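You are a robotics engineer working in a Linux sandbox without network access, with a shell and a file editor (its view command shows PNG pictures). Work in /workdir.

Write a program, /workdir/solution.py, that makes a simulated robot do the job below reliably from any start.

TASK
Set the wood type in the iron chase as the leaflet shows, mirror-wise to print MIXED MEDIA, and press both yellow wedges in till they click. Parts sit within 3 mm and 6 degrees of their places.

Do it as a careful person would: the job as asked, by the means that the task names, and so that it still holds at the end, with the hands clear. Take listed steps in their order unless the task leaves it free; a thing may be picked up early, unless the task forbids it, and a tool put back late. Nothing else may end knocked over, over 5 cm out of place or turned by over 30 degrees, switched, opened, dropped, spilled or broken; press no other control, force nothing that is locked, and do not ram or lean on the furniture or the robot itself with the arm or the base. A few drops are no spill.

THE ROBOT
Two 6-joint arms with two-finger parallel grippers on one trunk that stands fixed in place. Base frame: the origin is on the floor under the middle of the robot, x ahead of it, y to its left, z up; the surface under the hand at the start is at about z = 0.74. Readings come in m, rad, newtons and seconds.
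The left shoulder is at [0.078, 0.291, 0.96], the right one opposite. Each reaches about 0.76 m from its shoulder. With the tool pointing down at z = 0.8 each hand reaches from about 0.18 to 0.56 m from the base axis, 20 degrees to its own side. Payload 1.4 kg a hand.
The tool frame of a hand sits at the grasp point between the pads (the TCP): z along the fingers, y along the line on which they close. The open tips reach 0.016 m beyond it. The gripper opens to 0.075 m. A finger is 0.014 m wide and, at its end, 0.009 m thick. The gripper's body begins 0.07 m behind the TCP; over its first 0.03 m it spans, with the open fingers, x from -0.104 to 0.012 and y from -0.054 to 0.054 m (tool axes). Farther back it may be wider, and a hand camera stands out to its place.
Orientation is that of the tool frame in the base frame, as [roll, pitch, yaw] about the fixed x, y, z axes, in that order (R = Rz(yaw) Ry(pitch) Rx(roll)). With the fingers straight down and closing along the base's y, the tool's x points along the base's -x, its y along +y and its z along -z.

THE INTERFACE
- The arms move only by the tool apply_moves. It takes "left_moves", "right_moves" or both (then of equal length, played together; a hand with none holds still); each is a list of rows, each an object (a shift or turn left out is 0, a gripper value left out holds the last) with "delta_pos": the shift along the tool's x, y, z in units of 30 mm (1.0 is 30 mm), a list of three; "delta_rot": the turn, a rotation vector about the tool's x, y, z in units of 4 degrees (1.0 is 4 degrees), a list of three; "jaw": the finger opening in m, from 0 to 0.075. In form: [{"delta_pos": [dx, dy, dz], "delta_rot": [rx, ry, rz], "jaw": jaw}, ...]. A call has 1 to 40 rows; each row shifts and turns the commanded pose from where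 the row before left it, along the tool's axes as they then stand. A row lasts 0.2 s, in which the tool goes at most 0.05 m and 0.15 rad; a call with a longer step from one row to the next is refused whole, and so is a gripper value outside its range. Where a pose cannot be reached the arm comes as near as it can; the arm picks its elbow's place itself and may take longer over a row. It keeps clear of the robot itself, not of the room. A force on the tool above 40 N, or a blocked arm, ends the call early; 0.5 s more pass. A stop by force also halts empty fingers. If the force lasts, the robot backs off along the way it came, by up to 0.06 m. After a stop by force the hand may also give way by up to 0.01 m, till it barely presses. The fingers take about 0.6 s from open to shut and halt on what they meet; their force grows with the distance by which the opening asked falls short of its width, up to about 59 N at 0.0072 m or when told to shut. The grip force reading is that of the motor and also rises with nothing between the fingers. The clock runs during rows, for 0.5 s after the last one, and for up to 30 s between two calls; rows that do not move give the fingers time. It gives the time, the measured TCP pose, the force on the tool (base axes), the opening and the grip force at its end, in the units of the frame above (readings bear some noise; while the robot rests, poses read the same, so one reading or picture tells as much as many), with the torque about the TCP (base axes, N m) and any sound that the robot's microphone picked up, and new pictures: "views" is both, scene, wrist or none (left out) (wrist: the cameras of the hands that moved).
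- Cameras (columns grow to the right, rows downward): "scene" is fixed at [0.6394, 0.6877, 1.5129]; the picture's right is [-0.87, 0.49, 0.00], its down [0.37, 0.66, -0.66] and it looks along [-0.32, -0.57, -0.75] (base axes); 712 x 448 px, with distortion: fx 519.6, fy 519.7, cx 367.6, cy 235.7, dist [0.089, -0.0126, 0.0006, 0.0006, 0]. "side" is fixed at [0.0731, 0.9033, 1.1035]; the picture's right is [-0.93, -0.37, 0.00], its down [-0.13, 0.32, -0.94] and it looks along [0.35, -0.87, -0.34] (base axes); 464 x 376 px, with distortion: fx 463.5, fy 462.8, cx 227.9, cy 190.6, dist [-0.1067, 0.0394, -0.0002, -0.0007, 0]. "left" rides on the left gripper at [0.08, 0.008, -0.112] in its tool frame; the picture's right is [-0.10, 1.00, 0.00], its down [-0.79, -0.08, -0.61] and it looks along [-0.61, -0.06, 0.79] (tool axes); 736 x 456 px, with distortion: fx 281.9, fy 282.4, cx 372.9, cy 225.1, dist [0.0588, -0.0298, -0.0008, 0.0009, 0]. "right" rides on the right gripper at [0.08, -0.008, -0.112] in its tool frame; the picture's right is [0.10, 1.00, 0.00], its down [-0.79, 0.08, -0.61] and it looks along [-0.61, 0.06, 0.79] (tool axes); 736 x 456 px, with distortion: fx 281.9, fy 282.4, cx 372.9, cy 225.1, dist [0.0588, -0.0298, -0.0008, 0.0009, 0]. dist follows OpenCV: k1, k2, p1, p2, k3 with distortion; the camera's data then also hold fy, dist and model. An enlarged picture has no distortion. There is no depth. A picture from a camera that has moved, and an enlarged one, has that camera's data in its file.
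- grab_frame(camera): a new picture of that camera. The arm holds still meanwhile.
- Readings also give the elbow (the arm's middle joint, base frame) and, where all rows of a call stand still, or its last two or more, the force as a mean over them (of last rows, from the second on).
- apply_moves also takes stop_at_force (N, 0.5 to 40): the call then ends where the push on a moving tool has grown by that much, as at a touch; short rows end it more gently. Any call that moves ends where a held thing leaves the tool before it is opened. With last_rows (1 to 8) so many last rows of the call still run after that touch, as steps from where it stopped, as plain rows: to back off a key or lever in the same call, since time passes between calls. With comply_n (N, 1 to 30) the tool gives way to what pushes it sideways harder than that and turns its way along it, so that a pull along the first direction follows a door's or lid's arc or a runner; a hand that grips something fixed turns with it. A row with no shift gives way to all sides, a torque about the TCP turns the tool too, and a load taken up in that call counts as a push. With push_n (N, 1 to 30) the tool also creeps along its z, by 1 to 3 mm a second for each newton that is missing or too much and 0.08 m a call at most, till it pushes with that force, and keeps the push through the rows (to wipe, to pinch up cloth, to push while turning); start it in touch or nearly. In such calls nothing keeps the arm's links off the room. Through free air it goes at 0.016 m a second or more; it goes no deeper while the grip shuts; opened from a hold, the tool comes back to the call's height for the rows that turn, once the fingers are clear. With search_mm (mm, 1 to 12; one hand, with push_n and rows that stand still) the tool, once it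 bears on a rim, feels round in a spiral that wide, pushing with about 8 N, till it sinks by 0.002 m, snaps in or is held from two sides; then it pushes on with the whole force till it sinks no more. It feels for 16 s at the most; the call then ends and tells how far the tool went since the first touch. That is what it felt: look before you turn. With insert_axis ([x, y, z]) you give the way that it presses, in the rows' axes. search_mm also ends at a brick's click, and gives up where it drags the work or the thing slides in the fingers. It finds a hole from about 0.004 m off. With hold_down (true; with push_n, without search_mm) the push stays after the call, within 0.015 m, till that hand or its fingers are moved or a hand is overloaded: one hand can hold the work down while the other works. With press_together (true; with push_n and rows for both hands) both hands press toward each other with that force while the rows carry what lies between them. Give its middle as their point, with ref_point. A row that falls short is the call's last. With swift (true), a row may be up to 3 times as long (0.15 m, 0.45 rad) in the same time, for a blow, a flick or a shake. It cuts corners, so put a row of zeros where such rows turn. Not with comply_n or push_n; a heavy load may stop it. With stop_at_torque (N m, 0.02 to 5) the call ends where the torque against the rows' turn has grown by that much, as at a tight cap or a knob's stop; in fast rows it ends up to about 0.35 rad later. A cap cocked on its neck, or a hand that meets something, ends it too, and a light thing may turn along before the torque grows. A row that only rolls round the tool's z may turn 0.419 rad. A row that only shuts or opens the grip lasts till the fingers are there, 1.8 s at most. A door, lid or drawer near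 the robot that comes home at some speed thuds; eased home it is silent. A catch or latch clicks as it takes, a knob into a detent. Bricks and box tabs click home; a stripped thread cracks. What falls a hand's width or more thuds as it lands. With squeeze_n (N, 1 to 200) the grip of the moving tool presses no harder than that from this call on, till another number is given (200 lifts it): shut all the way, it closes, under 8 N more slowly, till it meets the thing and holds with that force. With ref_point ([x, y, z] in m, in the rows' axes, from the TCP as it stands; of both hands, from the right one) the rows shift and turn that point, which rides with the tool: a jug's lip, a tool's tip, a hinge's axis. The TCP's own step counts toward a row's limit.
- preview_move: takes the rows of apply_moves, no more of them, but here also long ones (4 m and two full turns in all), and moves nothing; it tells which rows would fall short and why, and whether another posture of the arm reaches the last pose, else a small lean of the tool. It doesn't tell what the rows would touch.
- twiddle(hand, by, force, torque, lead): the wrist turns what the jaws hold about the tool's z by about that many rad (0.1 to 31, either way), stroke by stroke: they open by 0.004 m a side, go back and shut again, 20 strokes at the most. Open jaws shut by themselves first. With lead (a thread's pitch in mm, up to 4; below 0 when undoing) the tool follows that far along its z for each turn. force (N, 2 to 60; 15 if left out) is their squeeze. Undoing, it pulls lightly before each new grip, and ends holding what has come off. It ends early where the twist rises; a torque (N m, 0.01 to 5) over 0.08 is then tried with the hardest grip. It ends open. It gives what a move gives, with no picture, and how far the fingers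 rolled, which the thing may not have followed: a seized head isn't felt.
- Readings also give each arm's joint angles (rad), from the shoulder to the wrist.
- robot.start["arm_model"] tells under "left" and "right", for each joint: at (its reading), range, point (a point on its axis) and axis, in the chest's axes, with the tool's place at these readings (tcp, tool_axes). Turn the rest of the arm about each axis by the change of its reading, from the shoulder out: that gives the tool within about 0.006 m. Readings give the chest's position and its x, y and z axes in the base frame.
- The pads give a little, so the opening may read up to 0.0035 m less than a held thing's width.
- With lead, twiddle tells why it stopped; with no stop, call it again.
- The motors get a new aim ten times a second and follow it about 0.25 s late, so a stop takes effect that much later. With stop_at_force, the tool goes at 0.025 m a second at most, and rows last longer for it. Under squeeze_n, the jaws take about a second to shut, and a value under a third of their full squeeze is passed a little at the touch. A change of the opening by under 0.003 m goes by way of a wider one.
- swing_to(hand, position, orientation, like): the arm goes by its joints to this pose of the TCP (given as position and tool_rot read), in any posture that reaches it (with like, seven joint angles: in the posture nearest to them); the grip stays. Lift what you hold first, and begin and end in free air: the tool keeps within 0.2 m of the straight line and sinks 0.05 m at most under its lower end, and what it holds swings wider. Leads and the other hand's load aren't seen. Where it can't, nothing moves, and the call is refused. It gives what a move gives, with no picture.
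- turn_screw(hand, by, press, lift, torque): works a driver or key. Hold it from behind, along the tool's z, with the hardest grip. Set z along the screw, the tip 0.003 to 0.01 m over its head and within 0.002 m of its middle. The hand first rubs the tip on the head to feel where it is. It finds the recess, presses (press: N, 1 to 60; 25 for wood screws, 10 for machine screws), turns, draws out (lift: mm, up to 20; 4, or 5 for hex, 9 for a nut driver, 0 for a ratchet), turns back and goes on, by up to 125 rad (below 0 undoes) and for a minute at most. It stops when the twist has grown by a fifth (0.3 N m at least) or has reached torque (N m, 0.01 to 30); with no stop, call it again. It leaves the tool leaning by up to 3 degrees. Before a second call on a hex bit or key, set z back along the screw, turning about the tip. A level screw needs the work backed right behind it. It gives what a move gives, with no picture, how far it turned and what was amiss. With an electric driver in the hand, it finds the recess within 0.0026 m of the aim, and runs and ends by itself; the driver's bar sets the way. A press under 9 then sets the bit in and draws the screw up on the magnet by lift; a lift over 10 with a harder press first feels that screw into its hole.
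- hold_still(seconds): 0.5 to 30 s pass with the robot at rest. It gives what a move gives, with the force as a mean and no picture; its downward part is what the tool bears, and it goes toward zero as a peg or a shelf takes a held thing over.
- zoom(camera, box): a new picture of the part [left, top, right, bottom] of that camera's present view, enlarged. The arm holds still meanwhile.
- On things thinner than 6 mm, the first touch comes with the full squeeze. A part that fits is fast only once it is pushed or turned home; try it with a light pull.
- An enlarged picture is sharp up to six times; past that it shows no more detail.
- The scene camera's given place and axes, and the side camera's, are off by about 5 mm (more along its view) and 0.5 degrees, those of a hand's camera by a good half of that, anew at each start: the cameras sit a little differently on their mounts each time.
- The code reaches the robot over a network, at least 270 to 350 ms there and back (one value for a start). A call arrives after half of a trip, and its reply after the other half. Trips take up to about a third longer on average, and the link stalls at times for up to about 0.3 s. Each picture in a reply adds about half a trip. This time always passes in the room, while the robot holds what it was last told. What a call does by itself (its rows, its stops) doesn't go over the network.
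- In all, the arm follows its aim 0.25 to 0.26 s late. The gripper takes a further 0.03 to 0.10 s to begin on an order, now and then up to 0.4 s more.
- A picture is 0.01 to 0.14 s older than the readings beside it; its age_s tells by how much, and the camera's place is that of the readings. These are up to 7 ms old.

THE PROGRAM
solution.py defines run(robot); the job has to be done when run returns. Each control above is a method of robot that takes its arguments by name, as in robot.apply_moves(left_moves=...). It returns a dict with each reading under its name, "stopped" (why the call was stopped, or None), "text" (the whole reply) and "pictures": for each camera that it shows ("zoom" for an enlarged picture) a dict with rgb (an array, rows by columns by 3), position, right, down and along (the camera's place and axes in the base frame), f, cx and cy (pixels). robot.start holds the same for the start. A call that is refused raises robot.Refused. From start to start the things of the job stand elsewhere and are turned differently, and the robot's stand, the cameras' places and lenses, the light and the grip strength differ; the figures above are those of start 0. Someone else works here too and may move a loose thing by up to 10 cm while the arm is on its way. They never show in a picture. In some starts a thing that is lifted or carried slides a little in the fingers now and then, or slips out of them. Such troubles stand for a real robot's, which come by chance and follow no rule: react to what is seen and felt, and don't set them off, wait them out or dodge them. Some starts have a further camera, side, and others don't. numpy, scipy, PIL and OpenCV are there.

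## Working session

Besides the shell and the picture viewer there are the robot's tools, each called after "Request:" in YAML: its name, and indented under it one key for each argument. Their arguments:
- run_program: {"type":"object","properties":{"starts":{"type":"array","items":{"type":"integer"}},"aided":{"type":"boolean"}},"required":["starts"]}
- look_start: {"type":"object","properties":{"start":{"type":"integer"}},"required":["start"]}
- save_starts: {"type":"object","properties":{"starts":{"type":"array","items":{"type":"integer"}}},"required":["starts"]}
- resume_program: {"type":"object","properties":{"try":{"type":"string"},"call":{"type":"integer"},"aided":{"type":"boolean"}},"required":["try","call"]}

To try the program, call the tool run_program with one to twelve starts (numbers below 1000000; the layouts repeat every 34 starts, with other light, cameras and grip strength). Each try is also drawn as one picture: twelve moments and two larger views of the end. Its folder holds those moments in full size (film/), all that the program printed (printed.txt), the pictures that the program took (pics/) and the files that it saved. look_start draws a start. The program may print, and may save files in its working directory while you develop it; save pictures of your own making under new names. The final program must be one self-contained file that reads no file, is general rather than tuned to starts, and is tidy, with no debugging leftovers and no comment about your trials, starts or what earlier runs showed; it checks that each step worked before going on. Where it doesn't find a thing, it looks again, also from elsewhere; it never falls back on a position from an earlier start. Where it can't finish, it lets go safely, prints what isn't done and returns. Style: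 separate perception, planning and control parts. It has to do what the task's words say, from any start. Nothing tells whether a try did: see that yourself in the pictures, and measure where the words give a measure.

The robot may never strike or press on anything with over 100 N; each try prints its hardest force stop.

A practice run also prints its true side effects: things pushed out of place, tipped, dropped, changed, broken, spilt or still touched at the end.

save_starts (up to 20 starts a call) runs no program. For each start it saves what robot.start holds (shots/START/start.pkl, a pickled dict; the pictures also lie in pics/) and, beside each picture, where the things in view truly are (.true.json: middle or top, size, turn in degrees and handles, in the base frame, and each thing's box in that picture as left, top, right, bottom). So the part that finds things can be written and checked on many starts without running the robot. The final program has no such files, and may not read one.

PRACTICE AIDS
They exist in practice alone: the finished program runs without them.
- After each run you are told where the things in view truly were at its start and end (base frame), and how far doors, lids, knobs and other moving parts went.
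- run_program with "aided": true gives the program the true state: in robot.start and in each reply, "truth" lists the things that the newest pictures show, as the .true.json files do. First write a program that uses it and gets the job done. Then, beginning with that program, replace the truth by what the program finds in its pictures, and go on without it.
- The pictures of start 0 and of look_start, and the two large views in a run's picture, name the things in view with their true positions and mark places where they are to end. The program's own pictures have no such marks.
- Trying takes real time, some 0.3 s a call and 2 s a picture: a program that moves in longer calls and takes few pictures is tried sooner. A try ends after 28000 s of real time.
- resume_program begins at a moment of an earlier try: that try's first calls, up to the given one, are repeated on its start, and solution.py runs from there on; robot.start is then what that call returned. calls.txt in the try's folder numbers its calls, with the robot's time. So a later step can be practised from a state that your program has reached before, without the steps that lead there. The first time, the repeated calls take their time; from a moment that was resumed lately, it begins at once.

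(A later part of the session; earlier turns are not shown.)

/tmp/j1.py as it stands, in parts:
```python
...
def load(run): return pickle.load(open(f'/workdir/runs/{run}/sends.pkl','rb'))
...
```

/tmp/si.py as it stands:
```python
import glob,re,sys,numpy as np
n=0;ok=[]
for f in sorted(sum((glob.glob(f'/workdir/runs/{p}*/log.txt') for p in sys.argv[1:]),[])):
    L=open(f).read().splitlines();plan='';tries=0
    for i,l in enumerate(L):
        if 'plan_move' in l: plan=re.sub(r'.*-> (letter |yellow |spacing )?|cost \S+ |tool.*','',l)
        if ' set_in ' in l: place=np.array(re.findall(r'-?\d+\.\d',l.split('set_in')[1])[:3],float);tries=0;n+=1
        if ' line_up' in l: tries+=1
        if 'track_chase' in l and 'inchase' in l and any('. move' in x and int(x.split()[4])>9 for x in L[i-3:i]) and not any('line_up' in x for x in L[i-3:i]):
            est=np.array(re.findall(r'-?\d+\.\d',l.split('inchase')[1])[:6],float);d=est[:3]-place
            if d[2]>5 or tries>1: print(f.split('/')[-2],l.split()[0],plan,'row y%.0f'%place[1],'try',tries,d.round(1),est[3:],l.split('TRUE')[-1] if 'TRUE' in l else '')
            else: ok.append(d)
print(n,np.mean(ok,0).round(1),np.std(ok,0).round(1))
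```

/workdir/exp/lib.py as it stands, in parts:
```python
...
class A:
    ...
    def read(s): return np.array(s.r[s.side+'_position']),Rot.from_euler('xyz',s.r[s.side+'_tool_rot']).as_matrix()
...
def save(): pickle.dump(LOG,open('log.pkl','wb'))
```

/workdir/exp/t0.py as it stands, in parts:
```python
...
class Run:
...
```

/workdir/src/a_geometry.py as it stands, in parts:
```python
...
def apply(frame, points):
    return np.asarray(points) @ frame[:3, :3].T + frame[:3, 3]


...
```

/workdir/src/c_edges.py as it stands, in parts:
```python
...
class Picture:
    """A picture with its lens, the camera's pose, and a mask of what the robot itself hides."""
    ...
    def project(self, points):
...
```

```bash
cd /workdir; sed -n '/^@dataclass(eq=False)/,$p' src/b_shapes.py | sed -n '20,200p'; ls runs/026_start39/film runs/026_start39/pics | head -30; ls pics
```

```text
    def rests(self):
        """Its poses over the origin when it stands upright, lies on a side or an end, or on its head."""
        turns = [np.eye(4), turn(Y, np.pi / 2), turn(X, np.pi / 2), turn(Y, np.pi)]
        if self.period > 4:
            turns += [turn(Y, -np.pi / 2), turn(X, -np.pi / 2)]
        return [shift(z=np.abs(way[2, :3]) @ self.size / 2) @ way @ shift(z=-self.size[2] / 2) for way in turns]


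def flips_of(kind):
    return [turn(Z, angle) for angle in np.arange(0, 6, kind.period)]


def nearest_alike(kind, frame, other):
    """Of the poses in which a part looks as it does in the frame, the one most like the other pose."""
    return max((frame @ flip for flip in flips_of(kind)), key=lambda way: way[:3, 0] @ other[:3, 0])


def block(name, width, figure, period=360, ink=DARK):
    outline, letter = Outline(), ink is DARK
    outline.add_prism(rectangle(width, 40), 0, BODY_HEIGHT, colour=WOOD if letter else ANY, radius=1.2,
                      trust=0.5, crease_trust=0.15)
    for polygon in figure:
        outline.add_figure(polygon, BODY_HEIGHT + RELIEF, RELIEF if letter else 0.2, ink, step=1.5)
    if letter:
        cells = [np.int32(np.array(polygon) / STENCIL_CELL + STENCIL_SIZE / 2) for polygon in figure]
        outline.stencil = cv2.fillPoly(np.zeros((STENCIL_SIZE,) * 2, np.uint8), cells, 1)
    return Kind(name, np.array([width, 40, BODY_HEIGHT]) * MM, outline.finish(), period * DEG)


def wedge():
    outline = Outline()
    outline.add_prism([(5.3, 0), (8, 7.2), (8, 21), (-8, 21), (-8, 7.2), (-5.3, 0)], -19, 19,
                      np.array([X, Z, -Y]), colour=YELLOW, crease_trust=0.6, step=1.5)
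    return Kind("yellow wedge", np.array([16, 38, 21]) * MM, outline.finish(), np.pi)


def spacing_bar():
    outline = Outline()
    outline.add_prism(rectangle(186, 18), 0, 13, colour=BROWN, crease_colour=BRIGHT, radius=0.5, step=3)
    return Kind("spacing bar", np.array([186, 18, 13]) * MM, outline.finish(), np.pi)


def chase():
    outline = Outline()
    for (width, depth), facing, colour, trust in ((220, 131.1), 1, IRON, 0.6), ((188.85, 100.2), -1, BRIGHT, 0.3):
        corners = np.c_[rectangle(width, depth), np.full(4, 16)]
        for a, b in zip(corners, np.roll(corners, -1, 0)):
            outline.add(a, b, Z, facing * np.cross(b - a, Z), colour, BRIGHT, trust=trust, crease_trust=1, step=4)
    outline.add_figure(rectangle(60, 11, -58.15), 17.3, 0.01, RED)
    return Kind("iron chase", np.array([220, 131.1, 16]) * MM, outline.finish(), 2 * np.pi)


LETTER_M = block("letter M", 36, [with_mirror_image(
    [(0, -13.15), (9.87, 3.85), (9.87, -17.56), (15.72, -17.56), (15.72, 17.56), (11.02, 17.56), (0, -1.36)])])
LETTER_X = block("letter X", 30, [with_mirror_image(
    [(0, -5.31), (8.22, -17.68), (10.78, -17.68), (13.04, -16.17), (13.04, -14.44), (3.5, 0),
     (13.04, 14.44), (13.04, 16.17), (10.78, 17.68), (8.22, 17.68), (0, 5.31)])], 180)
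LETTER_D = block("letter D", 28, [[(11.76, -17.64), (11.76, 17.64)] + half_ellipse(0.54, 12.21, 17.64),
                                  ([(5.88, -11.82), (5.88, 11.82)] + half_ellipse(1.27, 6.98, 11.82))[::-1]])
LETTER_A = block("letter A", 33, [with_mirror_image(
    [(0, -9.68), (6.19, -9.68), (9.24, -17.61), (12.16, -17.61), (14.49, -16.52), (14.49, -15.08), (2.01, 17.61)]),
    [(0, 6.61), (3.95, -3.82), (-3.95, -3.82)]])
LETTER_E = block("letter E", 25, [with_lower_half(
    [(10.21, 17.67), (-10.21, 17.67), (-10.21, 11.86), (4.31, 11.86), (4.31, 2.92), (-6.57, 2.92)])])
LETTER_I = block("letter I", 17, [rectangle(5.86, 35.28)], 180)
DIAMOND = block("red diamond", 34, [[(13.72, 0), (0, 17.31), (-13.72, 0), (0, -17.31)],
                                    [(5.54, 0), (0, -7.04), (-5.54, 0), (0, 7.04)]], 180, RED)
STAR = block("blue star", 31, [[(radius * np.cos(i * np.pi / 8), radius * np.sin(i * np.pi / 8))
                                for i, radius in enumerate((14.1, 6.6) * 8)]], 180, BLUE)
WEDGE, BAR, CHASE = wedge(), spacing_bar(), chase()

MAT_TOP, MAT_THICKNESS = 0.746, 6 * MM
BED_HALF, BED_FLOOR, RED_MARK = np.array([94.4, 50.1]) * MM, 5 * MM, shift(y=-58.15 * MM)
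FAR_ROW = (LETTER_M, LETTER_I, LETTER_X, LETTER_E, LETTER_D, DIAMOND)
NEAR_ROW = (STAR, LETTER_M, LETTER_E, LETTER_D, LETTER_I, LETTER_A)
SMALL_KINDS = tuple(dict.fromkeys(FAR_ROW + NEAR_ROW + (WEDGE,)))


@dataclass(eq=False)
class Place:
    """Where a part belongs in the chase when all is pushed up into the far right corner."""
    kind: Kind
    frame: np.ndarray
    row: str


def row_places(kinds, row, far_side):
    end, places = BED_HALF[0], []
    for kind in kinds:
        width, depth, _ = kind.size
        places.append(Place(kind, shift(end - width / 2, far_side - depth / 2, BED_FLOOR), row))
        end -= width
    return places


def leaflet_order():
    """The far row, the bar, the near row, then the wedges; each row fills from its right end."""
    far = row_places(FAR_ROW + (WEDGE,), "far", BED_HALF[1])
    bar = row_places((BAR,), "middle", BED_HALF[1] - 40 * MM)
    near = row_places(NEAR_ROW + (WEDGE,), "near", BED_HALF[1] - 58 * MM)
    return far[:-1] + bar + near[:-1] + far[-1:] + near[-1:]


PLACES = leaflet_order()
BAR_PLACE = next(place for place in PLACES if place.kind is BAR)
NEEDED = Counter(place.kind for place in PLACES)


def chase_boxes(frame):
    """The chase's floor and its four walls."""
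    (x, y), (outer_x, outer_y, top) = BED_HALF, CHASE.size * (0.5, 0.5, 1)
    corners = [((-x, -y, 0), (x, y, BED_FLOOR)),
               ((x, -outer_y, 0), (outer_x, outer_y, top)), ((-outer_x, -outer_y, 0), (-x, outer_y, top)),
               ((-x, y, 0), (x, outer_y, top)), ((-x, -outer_y, 0), (x, -y, top))]
    return [(frame, np.array(low), np.array(high)) for low, high in corners]


# ======================================================================================
# The hand
# ======================================================================================

SIDES = {"left": 1, "right": -1}
FINGERTIP = np.array([0.8, 0, 15.6]) * MM
WIDEST = 0.075
FAR_POINTS = 33
# A finger takes up the room of a stair of boxes: each one's underside, back and thickness, in millimetres.
FINGER_STEPS = ((15.6, -7, 9), (6.4, -34, 9), (-15, -58, 19), (-37, -82, 27), (-58, -104, 27))
CAMERA = np.array([0.08, 0, -0.1112])


def nominal_mount(side):
    sign = SIDES[side]
    axes = np.array([[-0.098 * sign, 0.9952, 0], [-0.7878, -0.0773 * sign, -0.6112],
                     [-0.6083, -0.0598 * sign, 0.7913]]).T
    return pose(CAMERA + 0.008 * sign * Y, Rotation.from_matrix(axes).as_matrix())


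def on_finger(points, gap, sign):
    """Tool coordinates of points that are given in millimetres from one finger's pad."""
    return (np.array(points) * MM + (0, gap / 2, 0)) * (1, sign, 1)


def finger_outline(gap):
    outline, black = Outline(), (-0.3, -0.45, -0.25)
    outer = [(6.75, 2.06, 15.7), (6.9, 6.9, -12.23), (7.21, 18.14, -40)]
    inner = [(6.12, -0.12, 15.53), (-4.38, -0.26, 15.47), (-17.71, -0.3, 0), (-40.11, 1.24, -25)]
    for sign, (line, facing) in itertools.product((1, -1), ((outer, Y), (inner, -Y))):
        corners = on_finger(line, gap, sign) / MM
        for a, b in zip(corners, corners[1:]):
            outline.add(a, b, X, sign * facing, black, relief=0.001, step=1)
    return outline.finish()


def hand_hulls(gap):
    """Corners of convex pieces that together fill the fingers and the gripper's body."""
    tip = [(x, y, 15.6) for x in (6.5, -4.4) for y in (0, 2.1)]
    middle = [(x, y, -12.2) for x in (7, -28.5) for y in (0, 7)]
    knee = [(x, y, -40) for x in (7.3, -56) for y in (0, 18.2)]
    root = [(x, y, -70) for x in (9, -92) for y in (0, 27)]
    pieces = [on_finger(piece, gap, sign) for sign in (1, -1)
              for piece in (tip + middle, middle + knee, knee + root)]
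    return pieces + [np.array(list(itertools.product((12, -104), (-54, 54), (-70, -100)))) * MM]


def hand_points(gap):
    """Points spread over the outside of the fingers, the gripper's body and the camera."""
    finger = []
    for z, back, thickness in FINGER_STEPS:
        xs = np.linspace(7, back, 2 + (7 - back) // (8 if z > 0 else 16))
        finger += [(x, thickness, z) for x in xs] + [(x, 0, z) for x in (xs if z > 0 else xs[-2:])]
    body = list(itertools.product((12, -27, -65, -104), (-54, -18, 18, 54), (-70,)))
    body += list(itertools.product((12, -104), (-54, 54), (-100,))) + [(-75, 0, -190), (-75, 0, -140)]
    camera = [(x, y, z) for x, z in ((62, -108), (84, -102), (104, -118)) for y in (-25, 0, 25)]
    camera += [(39, -20, -105), (39, 20, -105)]
    return np.vstack([on_finger(finger, gap, 1), on_finger(finger, gap, -1), np.array(body + camera) * MM])
runs/026_start39/film:
00_0s.png
01_23s.png
02_93s.png
03_124s.png
04_161s.png
05_228s.png
06_289s.png
07_404s.png
08_500s.png
09_631s.png
10_873s.png
11_934s.png

runs/026_start39/pics:
000_left.json
000_left.png
000_right.json
000_right.png
000_scene.json
000_scene.png
000_side.json
000_side.png
005_left.json
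005_left.png
006_zoom.json
006_zoom.png
007_zoom.json
007_zoom.png
010_left.json
a.png
b.png
```

View /workdir/runs/026_start39/film.png

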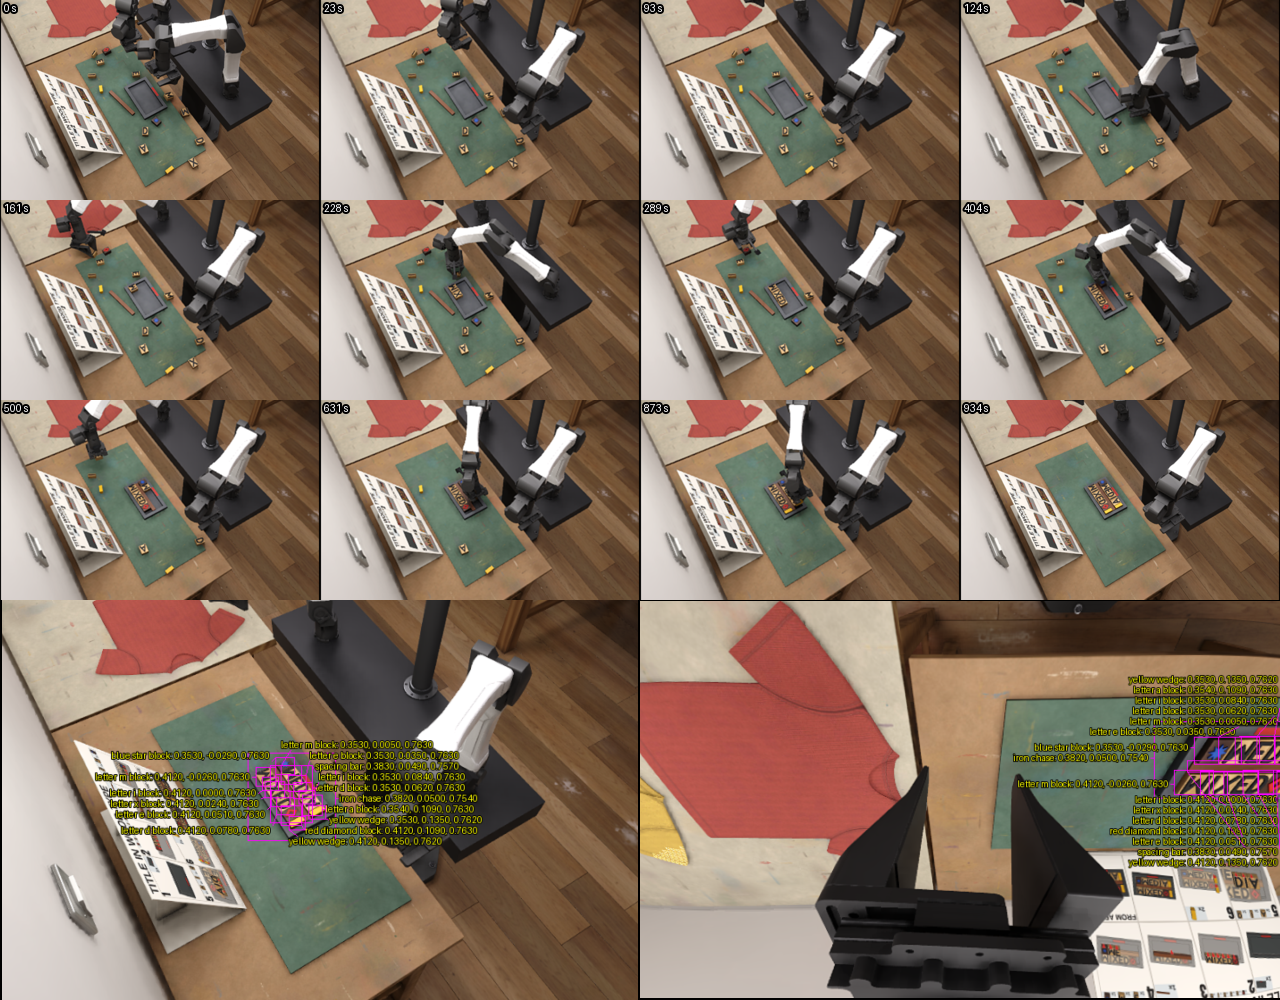

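```bash
cd /workdir; cat exp/t0.py | head -60; grep -n "^class Picture" -A45 src/c_edges.py
```

```text
import glob,pickle,sys,time
sys.path.insert(0,'/workdir');from truth import things,start
for m in sorted(glob.glob('/workdir/src/*.py')): exec(open(m).read())
exec(open('/workdir/exp/mont.py').read())
np.set_printoptions(precision=1,suppress=True,linewidth=200)
U=np.r_[[1e3]*3,[1/DEG]*3]
def kind_of(name):
    for k in SMALL_KINDS+(BAR,CHASE):
        if k.name.lower() in name: return k
def true_frame(t):
    k=kind_of(t['name']);h=k.size[2]+(.002 if 'block' in t['name'] else 0)
    return shift(*t['centre'])@turn(Z,t['yaw']*DEG)@shift(z=-h/2)
def true_things(st): return [(kind_of(t['name']),true_frame(t),t) for t in things(st) if kind_of(t['name'])]
def draw(pic,items,s=1,im=None):
    if im is None: im=cv2.resize(np.clip(255*(pic.rgb/255)**.8,0,255).astype(np.uint8),None,fx=s,fy=s,interpolation=cv2.INTER_CUBIC)
    for o,f,*c in items:
        for p in visible_edges(pic,o,f).pixel: cv2.circle(im,tuple((((p+.5)*s-.5)*16).astype(int).tolist()),12,c[0] if c else (0,255,0),-1,cv2.LINE_AA,4)
    return im
def mkpic(data,side,joints,gap,mount,offsets):
    p=Picture(data);T=forward(side,joints+offsets);p.camera=T@mount;p.hide([apply(T,h) for h in hand_hulls(gap)]);return p
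def load_rec(st,use=(0,1,3,4)):
    R=pickle.load(open(f'/workdir/runs/011_start{st}/rec.pkl','rb'));s=R['start'];off,F=pickle.load(open('/tmp/cal.pkl','rb'))[st]
    M={side:find_mount(s['pictures'][side],side,s[side+'_finger_gap']).frame for side in SIDES}
    P=[[mkpic(d,v['side'],v['joints'],v['gap'],M[v['side']],off[v['side']]) for d in v['pics']] for v in R['views']]
    TH=true_things(st);C=[f for k,f,_ in TH if k is CHASE][0];G=F@inverse(C)
    return P,Table([P[i][0] for i in use]),F,[(k,G@f,t) for k,f,t in TH]
import json
from PIL import Image
KINDS={k.name:k for k in SMALL_KINDS+(BAR,)}
class Run:
    def __init__(s,name):
        s.dir=glob.glob(f'/workdir/runs/{name}')[0];D=pickle.load(open(s.dir+'/shots.pkl','rb'));s.shots={d['call']:d for d in D['shots']}
        s.table=Table.__new__(Table);s.table.__dict__.update(D['table'] or {})
    def pic(s,call):
        d=s.shots[call];f=sorted([g for g in glob.glob(f'{s.dir}/pics/*.png') if '/000_' not in g],key=lambda g:int(g.split('/')[-1].split('_')[0]))[list(s.shots).index(call)-len(s.shots)];J=json.load(open(f[:-4]+'.json'));J['rgb']=np.array(Image.open(f).convert('RGB'))
        p=Picture(J);p.camera=d['camera'];p.hide([apply(d['tool'],h) for h in hand_hulls(d["gap"])]+[PLATFORM_TOP]);return p
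    def world(s,call):
        d=s.shots[call];W=World(s.table,d['chase']);W.parts=[Part(KINDS[n],f,q,None if pl is None else PLACES[pl]) for n,f,q,pl in d['parts']];return W
def draw_fit(pic,outline,frame,blockers=(),im=None):
    if im is None: im=np.clip(255*(pic.rgb/255)**.8,0,255).astype(np.uint8)
    e=visible_edges(pic,outline,frame,blockers)
    if len(e.index)<2: return im
    o,s=find_edges(pic,e,1.2);a=np.minimum(s/.6,1)*np.exp(-.5*(o/.8)**2)
    for p,v in zip(e.pixel,a): cv2.circle(im,tuple((p*16).astype(int).tolist()),22,(int(255*min(1,2-2*v)),int(255*min(1,2*v)),0),-1,cv2.LINE_AA,4)
    return im
def blockers_at(R,c):
    d=R.shots[c];W=R.world(c);bl=[q.box(-.7*MM) for q in W.parts if q.place]
    if .01<d['gap']<.041:
        prev=[k for k in R.shots if k<c][-1];q=min(W.loose(),key=lambda q:np.linalg.norm(q.middle()-apply(R.shots[prev]['tool'],FINGERTIP)))
        bl.append(q.kind.box(d['tool']@inverse(R.shots[prev]['tool'])@q.frame,-.7*MM))
    return bl
7:class Picture:
8-    """A picture with its lens, the camera's pose, and a mask of what the robot itself hides."""
9-
10-    def __init__(self, data):
11-        self.rgb = cv2.GaussianBlur(np.asarray(data["rgb"], np.float32), (0, 0), 0.7)
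12-        self.focal = np.array([data["f"], data.get("fy", data["f"])], float)
13-        self.centre = np.array([data["cx"], data["cy"]], float)
14-        self.dist = np.array(data.get("dist", np.zeros(5)), float)
15-        axes = np.array([data["right"], data["down"], data["along"]], float).T
16-        self.camera = pose(data["position"], Rotation.from_matrix(axes).as_matrix())
17-        self.hidden = np.zeros(self.rgb.shape[:2], np.uint8)
18-        self.slopes = {}
19-
20-    def project(self, points):
21-        local = (points - self.camera[:3, 3]) @ self.camera[:3, :3]
22-        flat = local[..., :2] / np.maximum(local[..., 2:], 1e-3)
23-        if self.dist.any():
24-            k1, k2, p1, p2, k3 = self.dist
25-            x, y = flat[..., 0], flat[..., 1]
26-            r2 = np.minimum(x * x + y * y, 2.6)
27-            radial = 1 + r2 * (k1 + r2 * (k2 + r2 * k3))
28-            flat = np.stack([x * radial + 2 * p1 * x * y + p2 * (r2 + 2 * x * x),
29-                             y * radial + 2 * p2 * x * y + p1 * (r2 + 2 * y * y)], -1)
30-        return flat * self.focal + self.centre
31-
32-    def point_at(self, pixel, height):
33-        """Where the ray through a pixel meets a level plane."""
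34-        lens = np.array([[self.focal[0], 0, self.centre[0]], [0, self.focal[1], self.centre[1]], [0, 0, 1]])
35-        flat = cv2.undistortPoints(np.array([[pixel]], float), lens, self.dist)[0, 0]
36-        ray = self.camera[:3, :3] @ np.r_[flat, 1]
37-        return self.camera[:3, 3] + ray * (height - self.camera[2, 3]) / min(ray[2], -1e-3)
38-
39-    def detail(self, point):
40-        """Pixels to a millimetre at a point."""
41-        return self.focal[0] * MM / max((point - self.camera[:3, 3]) @ self.camera[:3, 2], 0.02)
42-
43-    def hide(self, hulls, margin=2):
44-        for corners in hulls:
45-            ahead = corners[apply(inverse(self.camera), corners)[:, 2] > 0.02]
46-            if len(ahead):
47-                pixels = np.clip(self.project(ahead), -4000, 4000).round().astype(np.int32)
48-                cv2.fillConvexPoly(self.hidden, cv2.convexHull(pixels), 1)
49-        self.hidden = cv2.dilate(self.hidden, np.ones((2 * margin + 1,) * 2, np.uint8))
50-
51-    def shows(self, pixels, border=3):
52-        height, width = self.hidden.shape
```

```bash
cd /workdir; export OMP_NUM_THREADS=1; rm -f pics/a.png; cat > /tmp/leaf.py <<'E'
exec(open('/workdir/exp/t0.py').read())
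ims=[]
for name in ['026_start13','026_start15','026_start38','026_start37','026_start39','026_start43','026_start48','026_start52']:
    R=Run(name);F,lo,hi=R.table.stand
    us=np.arange(hi[1],lo[1],-0.0007);vs=np.arange(0.30,-0.0,-0.0007)
    P=apply(F,np.stack(np.broadcast_arrays(vs[:,None],us[None,:],0*us[None,:]),-1).reshape(-1,3))
    J=json.load(open(R.dir+'/pics/000_scene.json'));J['rgb']=np.array(Image.open(R.dir+'/pics/000_scene.png').convert('RGB'))
    p=Picture(J);p.rgb=J['rgb']
    px=p.project(P).reshape(len(vs),len(us),2).astype(np.float32)
    im=cv2.remap(p.rgb,px[...,0],px[...,1],cv2.INTER_CUBIC)
    ims.append(cv2.resize(im,(620,400)))
Image.fromarray(np.vstack([np.hstack(ims[i:i+2]) for i in range(0,8,2)])).save('/workdir/pics/a.png')
E
python3 /tmp/leaf.py
```

```text
(no output)
```

View /workdir/pics/a.png

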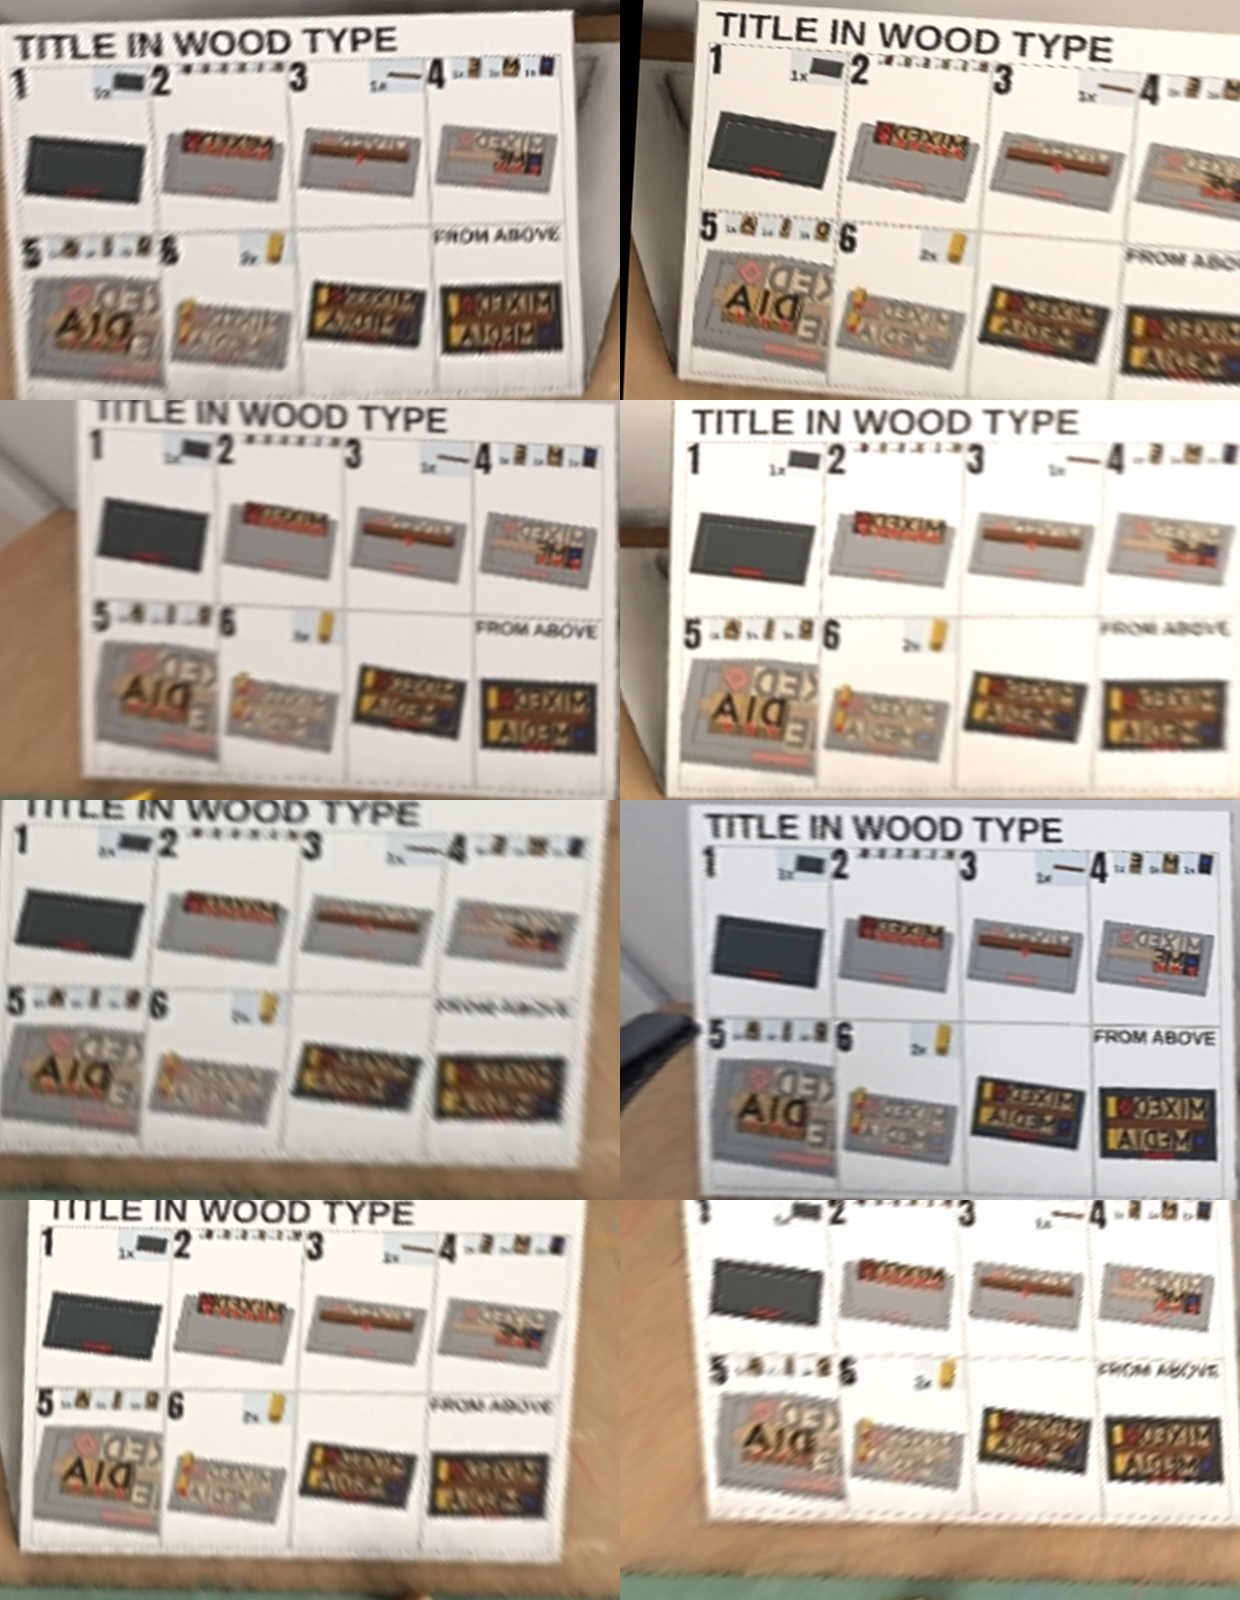

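```bash
cd /workdir; grep -n '!!' runs/026_*/log.txt; python3 /tmp/si.py 025 026 2>&1 | tail -30; grep -h 'END cpu' runs/026_*/log.txt
```

```text
runs/026_start13/log.txt:126:#47 !! Surprise the yellow wedge lies otherwise than thought
runs/026_start15/log.txt:279:#121 !! Surprise the letter E is not where it was
runs/026_start15/log.txt:581:#265 !! Surprise the letter M has slipped from the fingers
runs/026_start38/log.txt:418:#180 !! Surprise the spacing bar lies otherwise than thought
runs/026_start38/log.txt:441:#193 !! Setback the fingers do not get around the spacing bar
runs/026_start48/log.txt:299:#122 !! Surprise the spacing bar is not where it was
runs/026_start52/log.txt:448:#186 !! Surprise the spacing bar lies otherwise than thought
025_start2 #327 I right pitch +5  row y-28 try 1 [ 0.3 -1.   5.1] [  -0.6   -1.1 -179.4] (-35.0 -29.0 7.5 | tilt 2 y180)
025_start8 #280 I right pitch +20  row y-28 try 1 [ 0.9 -1.7  6.2] [   0.5    0.9 -179.6] (-35.0 -29.0 9.5 | tilt 1 y180)
026_start15 #437 wedge right pitch +10  row y-27 try 1 [-1.2 -0.3  5.1] [ 0.1 -0.6  0. ] (-84.5 -27.5 10.5 | tilt 2 y180)
026_start38 #174 red diamond right pitch +0  row y30 try 1 [-1.9 -0.8  5.5] [   0.8   -2.8 -180. ] (-59.1 30.0 8.5 | tilt 3 y-180)
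026_start38 #394 wedge right pitch +0  row y31 try 1 [ 0.  -0.3  6.6] [-0.8 -3.5  0.3] (-84.1 31.1 11.5 | tilt 2 y-0)
026_start52 #412 wedge left pitch +0  row y31 try 1 [ 2.4  2.6 20.1] [ 0.2 -0.4  0. ] (-80.6 32.6 25.5 | tilt 2 y1)
026_start52 #418 wedge left pitch +0  row y31 try 2 [-3.5 -0.3  7.1] [0.1 1.3 0.4] (-86.5 30.5 12.5 | tilt 0 y1)
210 [-0.9 -2.2  2.4] [1.  4.4 1.2]
#437 END cpu 118
#457 END cpu 131
#387 END cpu 84
#462 END cpu 139
#434 END cpu 108
#421 END cpu 93
#370 END cpu 110
#488 END cpu 165
```

```bash
cd /workdir; sed -n 405,480p runs/026_start38/log.txt | cut -c1-210; echo; sed -n 436,460p runs/026_start52/log.txt | cut -c1-210
```

```text
#177 fit_chase -> score 0.86 share 0.49
#177 track_chase True [-2.4 -0.9 1.4 -0.1 -0.1 0. ]
#177 measure -> SET letter E score 0.86 share 0.89 change [0.1 -0.2 0.4 0.4 1.1 -0.1]
#177 measure -> SET red diamond score 0.76 share 1.00 change [0.5 1.2 -3.3 -1. 2.3 0.1]
#177 measure -> SET letter D score 0.82 share 0.88 change [0.8 -0.1 1. 0.7 -0.9 -0.6]
#177 measure -> SET letter X score 0.88 share 0.85 change [0.7 -0.1 -0.3 0.6 1.5 -0.2]
#177 inspect -> red diamond inchase(-61.2 28.0 7.2 | -0.2 -0.5 y-179.9) TRUE(-60.0 28.9 5.5 | tilt 0 y-180) place [-58.6 30.1]
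#177 advance ==== 6 spacing bar cpu 92
#177 plan_move -> spacing bar left cost 1.6 pitch -5 tool(x[-1. 0. 0.1] y[0. 1. 0.]) open 34 (585.3 139.9 735.4 | -2.7 0.8 y90.6) DIRECT
#177 take spacing bar
#178 . move r 17 gap 53.6 F [3.5, -1.0, 1.6]
#179 . move l 17 gap 33.4 F [-8.5, 2.3, -0.2]
#180 measure -> spacing bar score 0.98 share 1.00 change [12.6 -1.9 8.3 2.5 -1.2 0.3]
#180 !! Surprise the spacing bar lies otherwise than thought
#180 advance ==== 6 spacing bar cpu 93
#180 plan_move -> spacing bar left cost 4.4 pitch -25 tool(x[-0.9 0. 0.4] y[0. 1. 0.]) open 27 (586.7 152.7 743.6 | -0.2 -0.5 y91.0) to (539.5 177.0 746.0 | 0.0 -0.0 y82.2)
#180 take spacing bar
#181 . move l 5 gap 26.6 F [0.6, -0.2, 0.7]
#182 measure -> yellow wedge score 0.98 share 0.46 change [4.1 -3.1 1.7 -0.4 -0.4 0.3]
#182 measure -> spacing bar score 0.98 share 1.00 change [3.7 -1. 0.8 -0.1 1.1 0.2]
#183 . move l 4 gap 26.6 F [1.6, -0.2, 1.3]
#183 settle -> [-0.3 0.1 0.5 0.4 0.2 0.2]
#184 measure -> spacing bar score 0.98 share 0.91 change [0.3 0.9 -0.4 0.3 0.2 0. ]
#185 . move l 5 gap 26.6 F [-10.3, 1.4, 5.1]
#186 . move l 4 gap 26.6 F [4.8, 1.0, 6.1]
#187 . move l 5 gap 26.6 F [-1.8, 1.1, 4.4]
#188 . move l 5 gap 26.6 F [-1.6, 2.1, 6.7]
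#189 . move l 7 gap 26.6 F [7.1, 0.9, 3.2]
#189 settle -> [3.1 -1.3 12.9 -0.5 -0.6 -0.2]
#190 . move l 3 gap 26.6 F [-1.3, 0.7, 1.0]
#191 . move l 5 gap 26.6 F [-8.7, 0.2, 0.1]
#191 look_at [586.6 156.8]
#192 . move l 17 gap 74.8 F [4.9, -2.6, 0.1]
#193 measure -> spacing bar score 0.79 share 1.00 change [-4. -0. 2. -1. -0.2 -0.8]
#193 measure -> yellow wedge score 0.94 share 1.00 change [-5.7 0.1 0.3 0.2 0.6 -0. ]
#193 measure -> letter A score 0.91 share 1.00 change [0. 1.7 2.3 0.1 0.6 0. ]
#193 !! Setback the fingers do not get around the spacing bar
#193 advance ==== 6 spacing bar cpu 96
#193 plan_move -> spacing bar left cost 2.7 pitch +35 tool(x[0.8 -0. -0.6] y[-0. -1. 0.]) open 34 (586.7 152.7 746.1 | -1.1 0.6 y90.3) DIRECT
#193 take spacing bar
#194 . move l 16 gap 33.8 F [2.6, -1.3, 0.7]
#195 measure -> yellow wedge score 0.80 share 1.00 change [-5. 3. 3.2 0.8 0.6 -0.3]
#195 measure -> spacing bar score 0.99 share 0.87 change [1.5 -1.5 0.6 1.1 -0.5 0.9]
#196 . move l 4 gap 33.8 F [-11.1, 0.6, 0.5]
#196 settle -> [2.4 0.1 2. -0.1 -0.4 0. ]
#197 measure -> spacing bar score 0.98 share 1.00 change [-1.5 0.4 -1.4 -0.3 -0. 0. ]
#198 . move l 6 gap 33.7 F [6.4, -0.6, 2.7]
#199 . move l 5 gap 33.8 F [6.5, -0.8, -0.3]
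#199 settle -> [-0.8 0.7 1.4 -0.2 0.7 0. ]
#200 . move l 3 gap 16.7 F [3.7, -1.0, -0.5]
#201 . move l 6 gap 16.7 F [-8.5, 0.9, 0.2]
#202 fit_held -> score 0.89 share 0.58 change [-1.6 -0. -0.4 -0.4 0.1 -0. ]
#202 set_in (1.4 1.1 5.0 | 0.0 -0.0 y0.0)
#202 route -> vias 1
#203 . move l 19 gap 16.7 F [-0.4, 0.5, 1.8]
#203 line_up
#204 fit_held -> score 0.58 share 0.58 change [0.1 -0.1 0.2 0. -0. 0. ]
#204 fit_chase -> score 0.80 share 0.57
#204 track_chase True [-2.3 -0.6 2. -0.4 0.3 0.2] spacing bar inchase(-2.2 -14.1 49.8 | 0.7 3.3 y0.1) TRUE(-0.5 -13.0 49.5 | tilt 3 y-180)
#205 . move l 3 gap 16.7 F [2.7, -0.8, 1.1]
#206 . move l 2 gap 16.7 F [3.9, -1.2, -1.4]
#207 . move l 2 gap 16.7 F [-0.1, 0.9, -2.1]
#207 settle -> [0. 0.4 -0.4 0.1 0.1 0.2]
#208 . move l 20 gap 16.7 F [-2.8, 1.3, 2.0]
#209 fit_held -> score 0.93 share 0.50 change [1. 0. 0.2 -0. 0.1 -0. ]
#209 fit_chase -> score 0.90 share 0.59
#209 track_chase True [-0.4 0.1 -1. 0.6 -0.1 0.1] spacing bar inchase(1.3 -12.1 6.9 | -0.3 1.2 y-0.2) TRUE(0.4 -12.0 6.5 | tilt 1 y-180)
#209 let_go
#210 . move l 3 gap 31.4 F [2.3, -1.0, -0.5]
#211 . move l 4 gap 31.8 F [0.1, 0.6, -2.2]
#212 fit_chase -> score 0.80 share 0.60
#212 track_chase True [-0. -0.3 1.8 -0.5 0.1 -0.1]
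#212 measure -> SET spacing bar score 0.97 share 0.90 change [-1.7 -0.2 -1.5 1.1 -1.1 -0. ]
#212 measure -> SET letter E score 0.81 share 0.90 change [-0.6 0.5 0.4 0.5 0.3 -0.2]
#212 measure -> SET letter I score 0.87 share 0.85 change [-0.7 -0.2 0.5 0.3 1.1 -0.1]
#212 measure -> SET letter M score 0.86 share 0.93 change [-0.6 -0.1 0.2 -0.1 -0.1 -0.1]

#184 measure -> SET letter E score 0.97 share 0.89 change [0.3 -0.1 0.1 -0.1 -1.2 0.2]
#184 measure -> SET letter D score 0.89 share 0.87 change [-0.1 0.1 0.6 0.6 -1.1 0.2]
#184 measure -> SET red diamond score 0.87 share 1.00 change [0.7 -0.1 -1.3 -1.5 0.3 -0.6]
#184 measure -> SET letter I score 0.83 share 0.83 change [0.9 -0. -0.5 0. -0. -0.1]
#184 measure -> SET letter X score 0.93 share 0.89 change [0.3 -0. 0. 0.1 -0.5 0.1]
#184 inspect -> red diamond inchase(-60.0 29.5 5.4 | -0.1 -0.9 y-180.0) TRUE(-59.5 29.0 5.5 | tilt 0 y180) place [-58.6 30.1]
#184 advance ==== 6 spacing bar cpu 116
#184 plan_move -> spacing bar left cost 4.3 pitch +0 tool(x[1. -0. 0.] y[-0. -0.9 -0.3]) open 34 (638.8 372.0 743.1 | 3.1 0.3 y-86.1) to (545.0 330.0 746.0 | 0.0 -0.0 y-80.0)
#184 take spacing bar
#184 route -> vias 1
#185 . move l 32 gap 33.5 F [-3.2, -0.9, 0.3]
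#186 measure -> spacing bar score 0.97 share 0.69 change [-18.4 -6.7 4.6 -2. 1.1 0.3]
#186 !! Surprise the spacing bar lies otherwise than thought
#186 advance ==== 6 spacing bar cpu 118
#186 plan_move -> spacing bar left cost 4.3 pitch +0 tool(x[-1. 0. 0.] y[0. 0.9 0.3]) open 34 (630.6 389.8 747.4 | 1.1 1.4 y-85.7) to (545.0 330.0 746.0 | 0.0 -0.0 y100.0)
#186 take spacing bar
#187 . move l 30 gap 33.5 F [-3.7, -0.4, 1.5]
#188 measure -> spacing bar score 0.81 share 0.84 change [9.3 -3. -2. -0.1 -1.1 -0.6]
#189 . move l 4 gap 33.5 F [-0.9, -0.3, 1.7]
#189 settle -> [0.8 0.5 1.1 0. 0. 0.1]
#190 measure -> spacing bar score 0.89 share 0.88 change [0.7 -0.3 -0.4 -0.4 -0.2 0. ]
#191 . move l 4 gap 33.5 F [-3.4, 1.0, 1.1]
#192 . move l 2 gap 33.5 F [-0.8, 0.1, 1.0]
#192 settle -> [0.9 1.2 0.9 -0.2 -0.3 -0. ]
#193 . move l 4 gap 33.5 F [1.1, -0.4, 5.7]
```

```bash
cd /workdir; sed -n 555,625p runs/026_start15/log.txt | cut -c1-210; grep -n '^#4[01][0-9] ' runs/026_start52/log.txt | grep -v 'SET ' | cut -c1-200
```

```text
#251 measure -> SET letter M score 0.88 share 0.88 change [0.2 0.2 -0.2 0. 0.7 -0.3]
#251 inspect -> blue star inchase(78.5 -29.4 6.8 | 0.3 -0.1 y-0.2) TRUE(78.5 -30.4 5.5 | tilt 0 y180) place [78.9 -27.9]
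#251 advance ==== 8 letter M cpu 99
#251 plan_move -> letter M left cost 2.2 pitch +15 tool(x[1. -0. -0.3] y[-0. -1. 0.]) open 56 (575.2 250.9 741.7 | -0.1 -0.2 y-177.7) to (360.5 97.6 746.0 | 0.0 -0.0 y-175.6)
#251 take letter M
#252 . move r 17 gap 53.8 F [-0.3, 1.0, -1.6]
#253 . move l 13 gap 55.8 F [-0.9, 0.5, 0.1]
#254 measure -> letter M score 0.92 share 1.00 change [4.6 -7.1 0.4 -0. -0.1 0. ]
#254 identify -> letter M 0.92 1.00 (570.3 257.8 742.1 | -0.1 -0.3 y-177.7)
#254 measure -> letter M score 0.92 share 1.00 change [4.6 -7.1 0.4 -0. -0.1 0. ]
#255 . move l 6 gap 55.8 F [0.9, -0.3, 0.3]
#255 settle -> [-0.5 -0.8 -0.6 -0.1 0.1 -0.4]
#256 measure -> letter M score 0.96 share 1.00 change [-0.4 -2. 0.1 0.1 -0.3 0.1]
#257 . move l 5 gap 55.8 F [4.4, -1.3, 0.0]
#257 settle -> [-0.2 0.5 -1.4 0. 0.2 0.1]
#258 . move l 3 gap 38.8 F [-0.8, -0.7, 0.3]
#259 . move l 5 gap 38.8 F [2.5, -0.6, -2.7]
#260 fit_held -> score 0.92 share 0.87 change [0.2 -0. 0.1 -0.1 -0.1 -0. ]
#260 put_down
#260 route -> vias 1
#261 . move l 17 gap 38.8 F [3.9, -2.3, -0.7]
#262 fit_held -> score 0.89 share 0.87 change [0.1 -0. 0.1 -0. -0. 0. ]
#263 . move l 5 gap 28.9 F [0.2, -0.2, 2.0]
#264 . move l 5 gap 30.4 F [0.4, -0.1, 0.3] stopped in row 1 (left hand): the held thing left the tool; the commanded pose is now the measured one stopped in row 1 (left hand): the held thing left the tool; the
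#264 forget -> letter M inchase(-162.5 -55.4 51.1 | 0.2 -0.6 y-88.8) TRUE(-162.0 -55.2 48.5 | tilt 1 y-89)
#265 . move l 3 gap 30.4 F [-0.5, 1.3, -1.3]
#265 !! Surprise the letter M has slipped from the fingers
#265 advance ==== 8 letter M cpu 100
#265 search
#265 look_at [357.3 98.3]
#266 . move l 6 gap 75.2 F [-1.8, 1.1, -0.1]
#267 fit_chase -> score 0.94 share 0.59
#267 track_chase True [-1. -0.6 0.3 -1.2 -0.5 0.5]
#267 measure -> SET letter E score 0.85 share 0.41 change [0.9 1.1 -1. -0.2 0.5 0.1]
#267 measure -> SET spacing bar score 0.80 share 0.42 change [0.7 0.1 -0.1 1.2 -0.3 -0. ]
#267 measure -> SET letter X score 0.95 share 0.65 change [2.3 1.5 -1.1 -0.2 0.5 0.3]
#267 measure -> SET letter I score 0.81 share 0.78 change [-0.2 2.3 -0.4 -0. 1.6 0. ]
#267 measure -> SET letter M score 0.31 share 0.48 change [12.8 -4.6 0. -0.3 -0.3 -0.1]
#267 measure -> letter A score 0.95 share 0.91 change [4.9 -1.6 -0.9 -0.3 0.6 -0.1]
#267 measure -> letter D score 0.95 share 1.00 change [6.8 -0.7 0.9 0.4 -2. 1.6]
#267 measure -> yellow wedge score 0.99 share 0.67 change [0.9 2.8 1.1 -1. 0. -0.3]
#267 identify -> letter M 0.70 0.17 (455.2 -58.1 747.5 | -10.8 2.5 y-169.1)
#267 identify -> letter M 0.90 1.00 (359.4 99.0 744.4 | 0.9 -1.1 y-175.7)
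#267 admit -> letter M score 0.90 share 1.00 (359.4 99.0 744.4 | 0.9 -1.1 y-175.7) ADDED
#267 advance ==== 8 letter M cpu 102
#267 plan_move -> letter M right cost 0.7 pitch +15 tool(x[1. -0. -0.3] y[-0. -1. 0.]) open 56 (359.4 99.0 744.4 | 0.9 -1.1 y-175.7) DIRECT
#267 take letter M
#268 . move l 11 gap 75.2 F [1.8, 0.1, 0.7]
#269 . move r 18 gap 55.6 F [-5.6, -7.0, -0.1]
#270 measure -> letter D score 0.91 share 1.00 change [4. 5.9 1.9 0.8 -1. -0.6]
#270 measure -> yellow wedge score 0.98 share 0.59 change [8. -0. 3.4 1.3 -0.7 -0.1]
#270 measure -> letter M score 0.91 share 1.00 change [-4.7 -2.5 3.6 -1.1 1.1 -0.4]
#270 identify -> letter M 0.91 1.00 (364.0 101.9 747.9 | -0.2 -0.0 y-176.1)
#270 measure -> letter M score 0.91 share 1.00 change [-4.7 -2.5 3.6 -1.1 1.1 -0.4]
#271 . move r 6 gap 55.6 F [1.4, 1.3, 1.4]
#272 . move r 2 gap 55.6 F [-1.4, -1.1, -1.4]
#272 settle -> [-1.9 1.5 -1.6 -0.1 0.3 0.2]
#273 measure -> letter M score 0.94 share 1.00 change [-1.2 1. 0.1 -0.1 -0.1 -0.2]
#274 . move r 4 gap 55.6 F [-0.8, 0.4, 0.8]
#275 . move r 4 gap 55.6 F [3.8, 3.5, -0.9]
#276 . move r 2 gap 55.6 F [-0.6, -0.5, -1.1]
#276 settle -> [0.9 0.8 -0.1 0.2 0.1 -0.1]
#277 . move r 3 gap 38.8 F [-2.5, -2.4, 0.5]
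#278 . move r 5 gap 38.8 F [-1.0, 0.0, -1.8]
#279 fit_held -> score 0.90 share 0.86 change [0.7 -0.2 0.1 -0.1 -0.1 0. ]
#279 set_in (45.4 -27.9 5.0 | 0.0 -0.0 y0.0)
#280 . move r 16 gap 38.8 F [3.9, 1.4, -0.4]
#280 line_up
#281 fit_held -> score 0.96 share 0.86 change [0. -0. 0.1 0. 0.1 -0.1]
#281 fit_chase -> score 0.87 share 0.28
#281 track_chase True [1.2 0.2 0.1 0.9 0.6 -0.6] letter M inchase(36.8 -33.7 46.9 | -11.1 -0.6 y0.7) TRUE(36.5 -31.6 45.5 | tilt 11 y1)
912:#400 . move l 4 gap 53.7 F [-1.0, -0.3, 1.4]
913:#400 settle -> [0.2 -0.5 -1.9 -0.3 0.8 -0.1]
914:#401 measure -> yellow wedge score 0.89 share 1.00 change [-2. 1.6 0. -0.2 0.2 -0.1]
915:#402 . move l 6 gap 53.7 F [4.0, 3.3, -0.1]
916:#402 settle -> [0.2 -0.3 -1.1 -0.3 0.7 -0.1]
917:#403 . move l 3 gap 37.0 F [-2.8, -1.3, -0.6]
918:#404 . move l 5 gap 37.0 F [0.3, 1.6, -1.5]
919:#405 fit_held -> score 0.95 share 0.75 change [-3. -0.2 5.8 -0.7 0.4 -0.6]
920:#405 set_in (-83.6 31.1 5.0 | 0.0 -0.0 y0.0)
921:#406 . move l 20 gap 37.0 F [4.3, -0.1, -0.4]
922:#406 line_up
923:#407 fit_held -> score 0.92 share 0.74 change [0.4 -0.1 0.8 -0. -0. 0. ]
924:#407 fit_chase -> score 0.91 share 0.23
925:#407 track_chase True [-2.1 -0.6 -0.1 0.2 0. -0.3] yellow wedge inchase(-93.0 30.0 49.3 | -0.5 -0.3 y0.2) TRUE(-92.5 29.4 49.5 | tilt 2 y1)
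926:#408 . move l 3 gap 37.0 F [0.5, 0.2, 2.1]
927:#408 settle -> [-0.6 -0.5 1.4 0. 0.2 0.4]
928:#409 . move l 40 gap 37.0 F [-6.4, 0.5, -0.2]
929:#410 . move l 40 gap 36.9 F [5.9, 0.5, 4.0]
930:#411 . move l 20 gap 36.9 F [2.3, 1.3, 11.5]
931:#412 fit_held -> score 0.94 share 0.52 change [-0.2 -0.1 0.3 -0. 1. -0. ]
932:#412 fit_chase -> score 0.89 share 0.18
933:#412 track_chase True [-1. 0.1 -3. 0.2 0.2 0. ] yellow wedge inchase(-81.2 33.7 25.1 | 0.2 -0.4 y0.0) TRUE(-80.6 32.6 25.5 | tilt 2 y1)
934:#413 . move l 6 gap 36.9 F [6.2, 0.7, -1.4]
935:#413 line_up
936:#414 fit_held -> score 0.92 share 0.74 change [0.2 0.1 -0.3 -0.1 -1.2 0.3]
937:#414 fit_chase -> score 0.89 share 0.20
938:#414 track_chase True [-1.9 0.7 2.6 0.1 0. 0.1] yellow wedge inchase(-92.4 29.3 35.3 | -0.2 -1.1 y0.5) TRUE(-91.5 28.4 35.5 | tilt 1 y1)
939:#415 . move l 40 gap 36.9 F [-4.9, -0.4, 0.3]
940:#416 . move l 40 gap 36.9 F [4.6, -0.1, -0.1]
941:#417 . move l 19 gap 36.9 F [5.1, 0.9, 4.8]
942:#418 fit_held -> score 0.98 share 0.38 change [-0.1 -0.1 0.4 -0. 1.1 0. ]
943:#418 fit_chase -> score 0.83 share 0.17
944:#418 track_chase True [2. -0.3 -0.8 -0.2 -0.1 -0.1] yellow wedge inchase(-87.1 30.8 12.1 | 0.1 1.3 y0.4) TRUE(-86.5 30.5 12.5 | tilt 0 y1)
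945:#418 let_go
946:#419 . move l 3 gap 52.0 F [-0.7, -0.5, -1.1]
```

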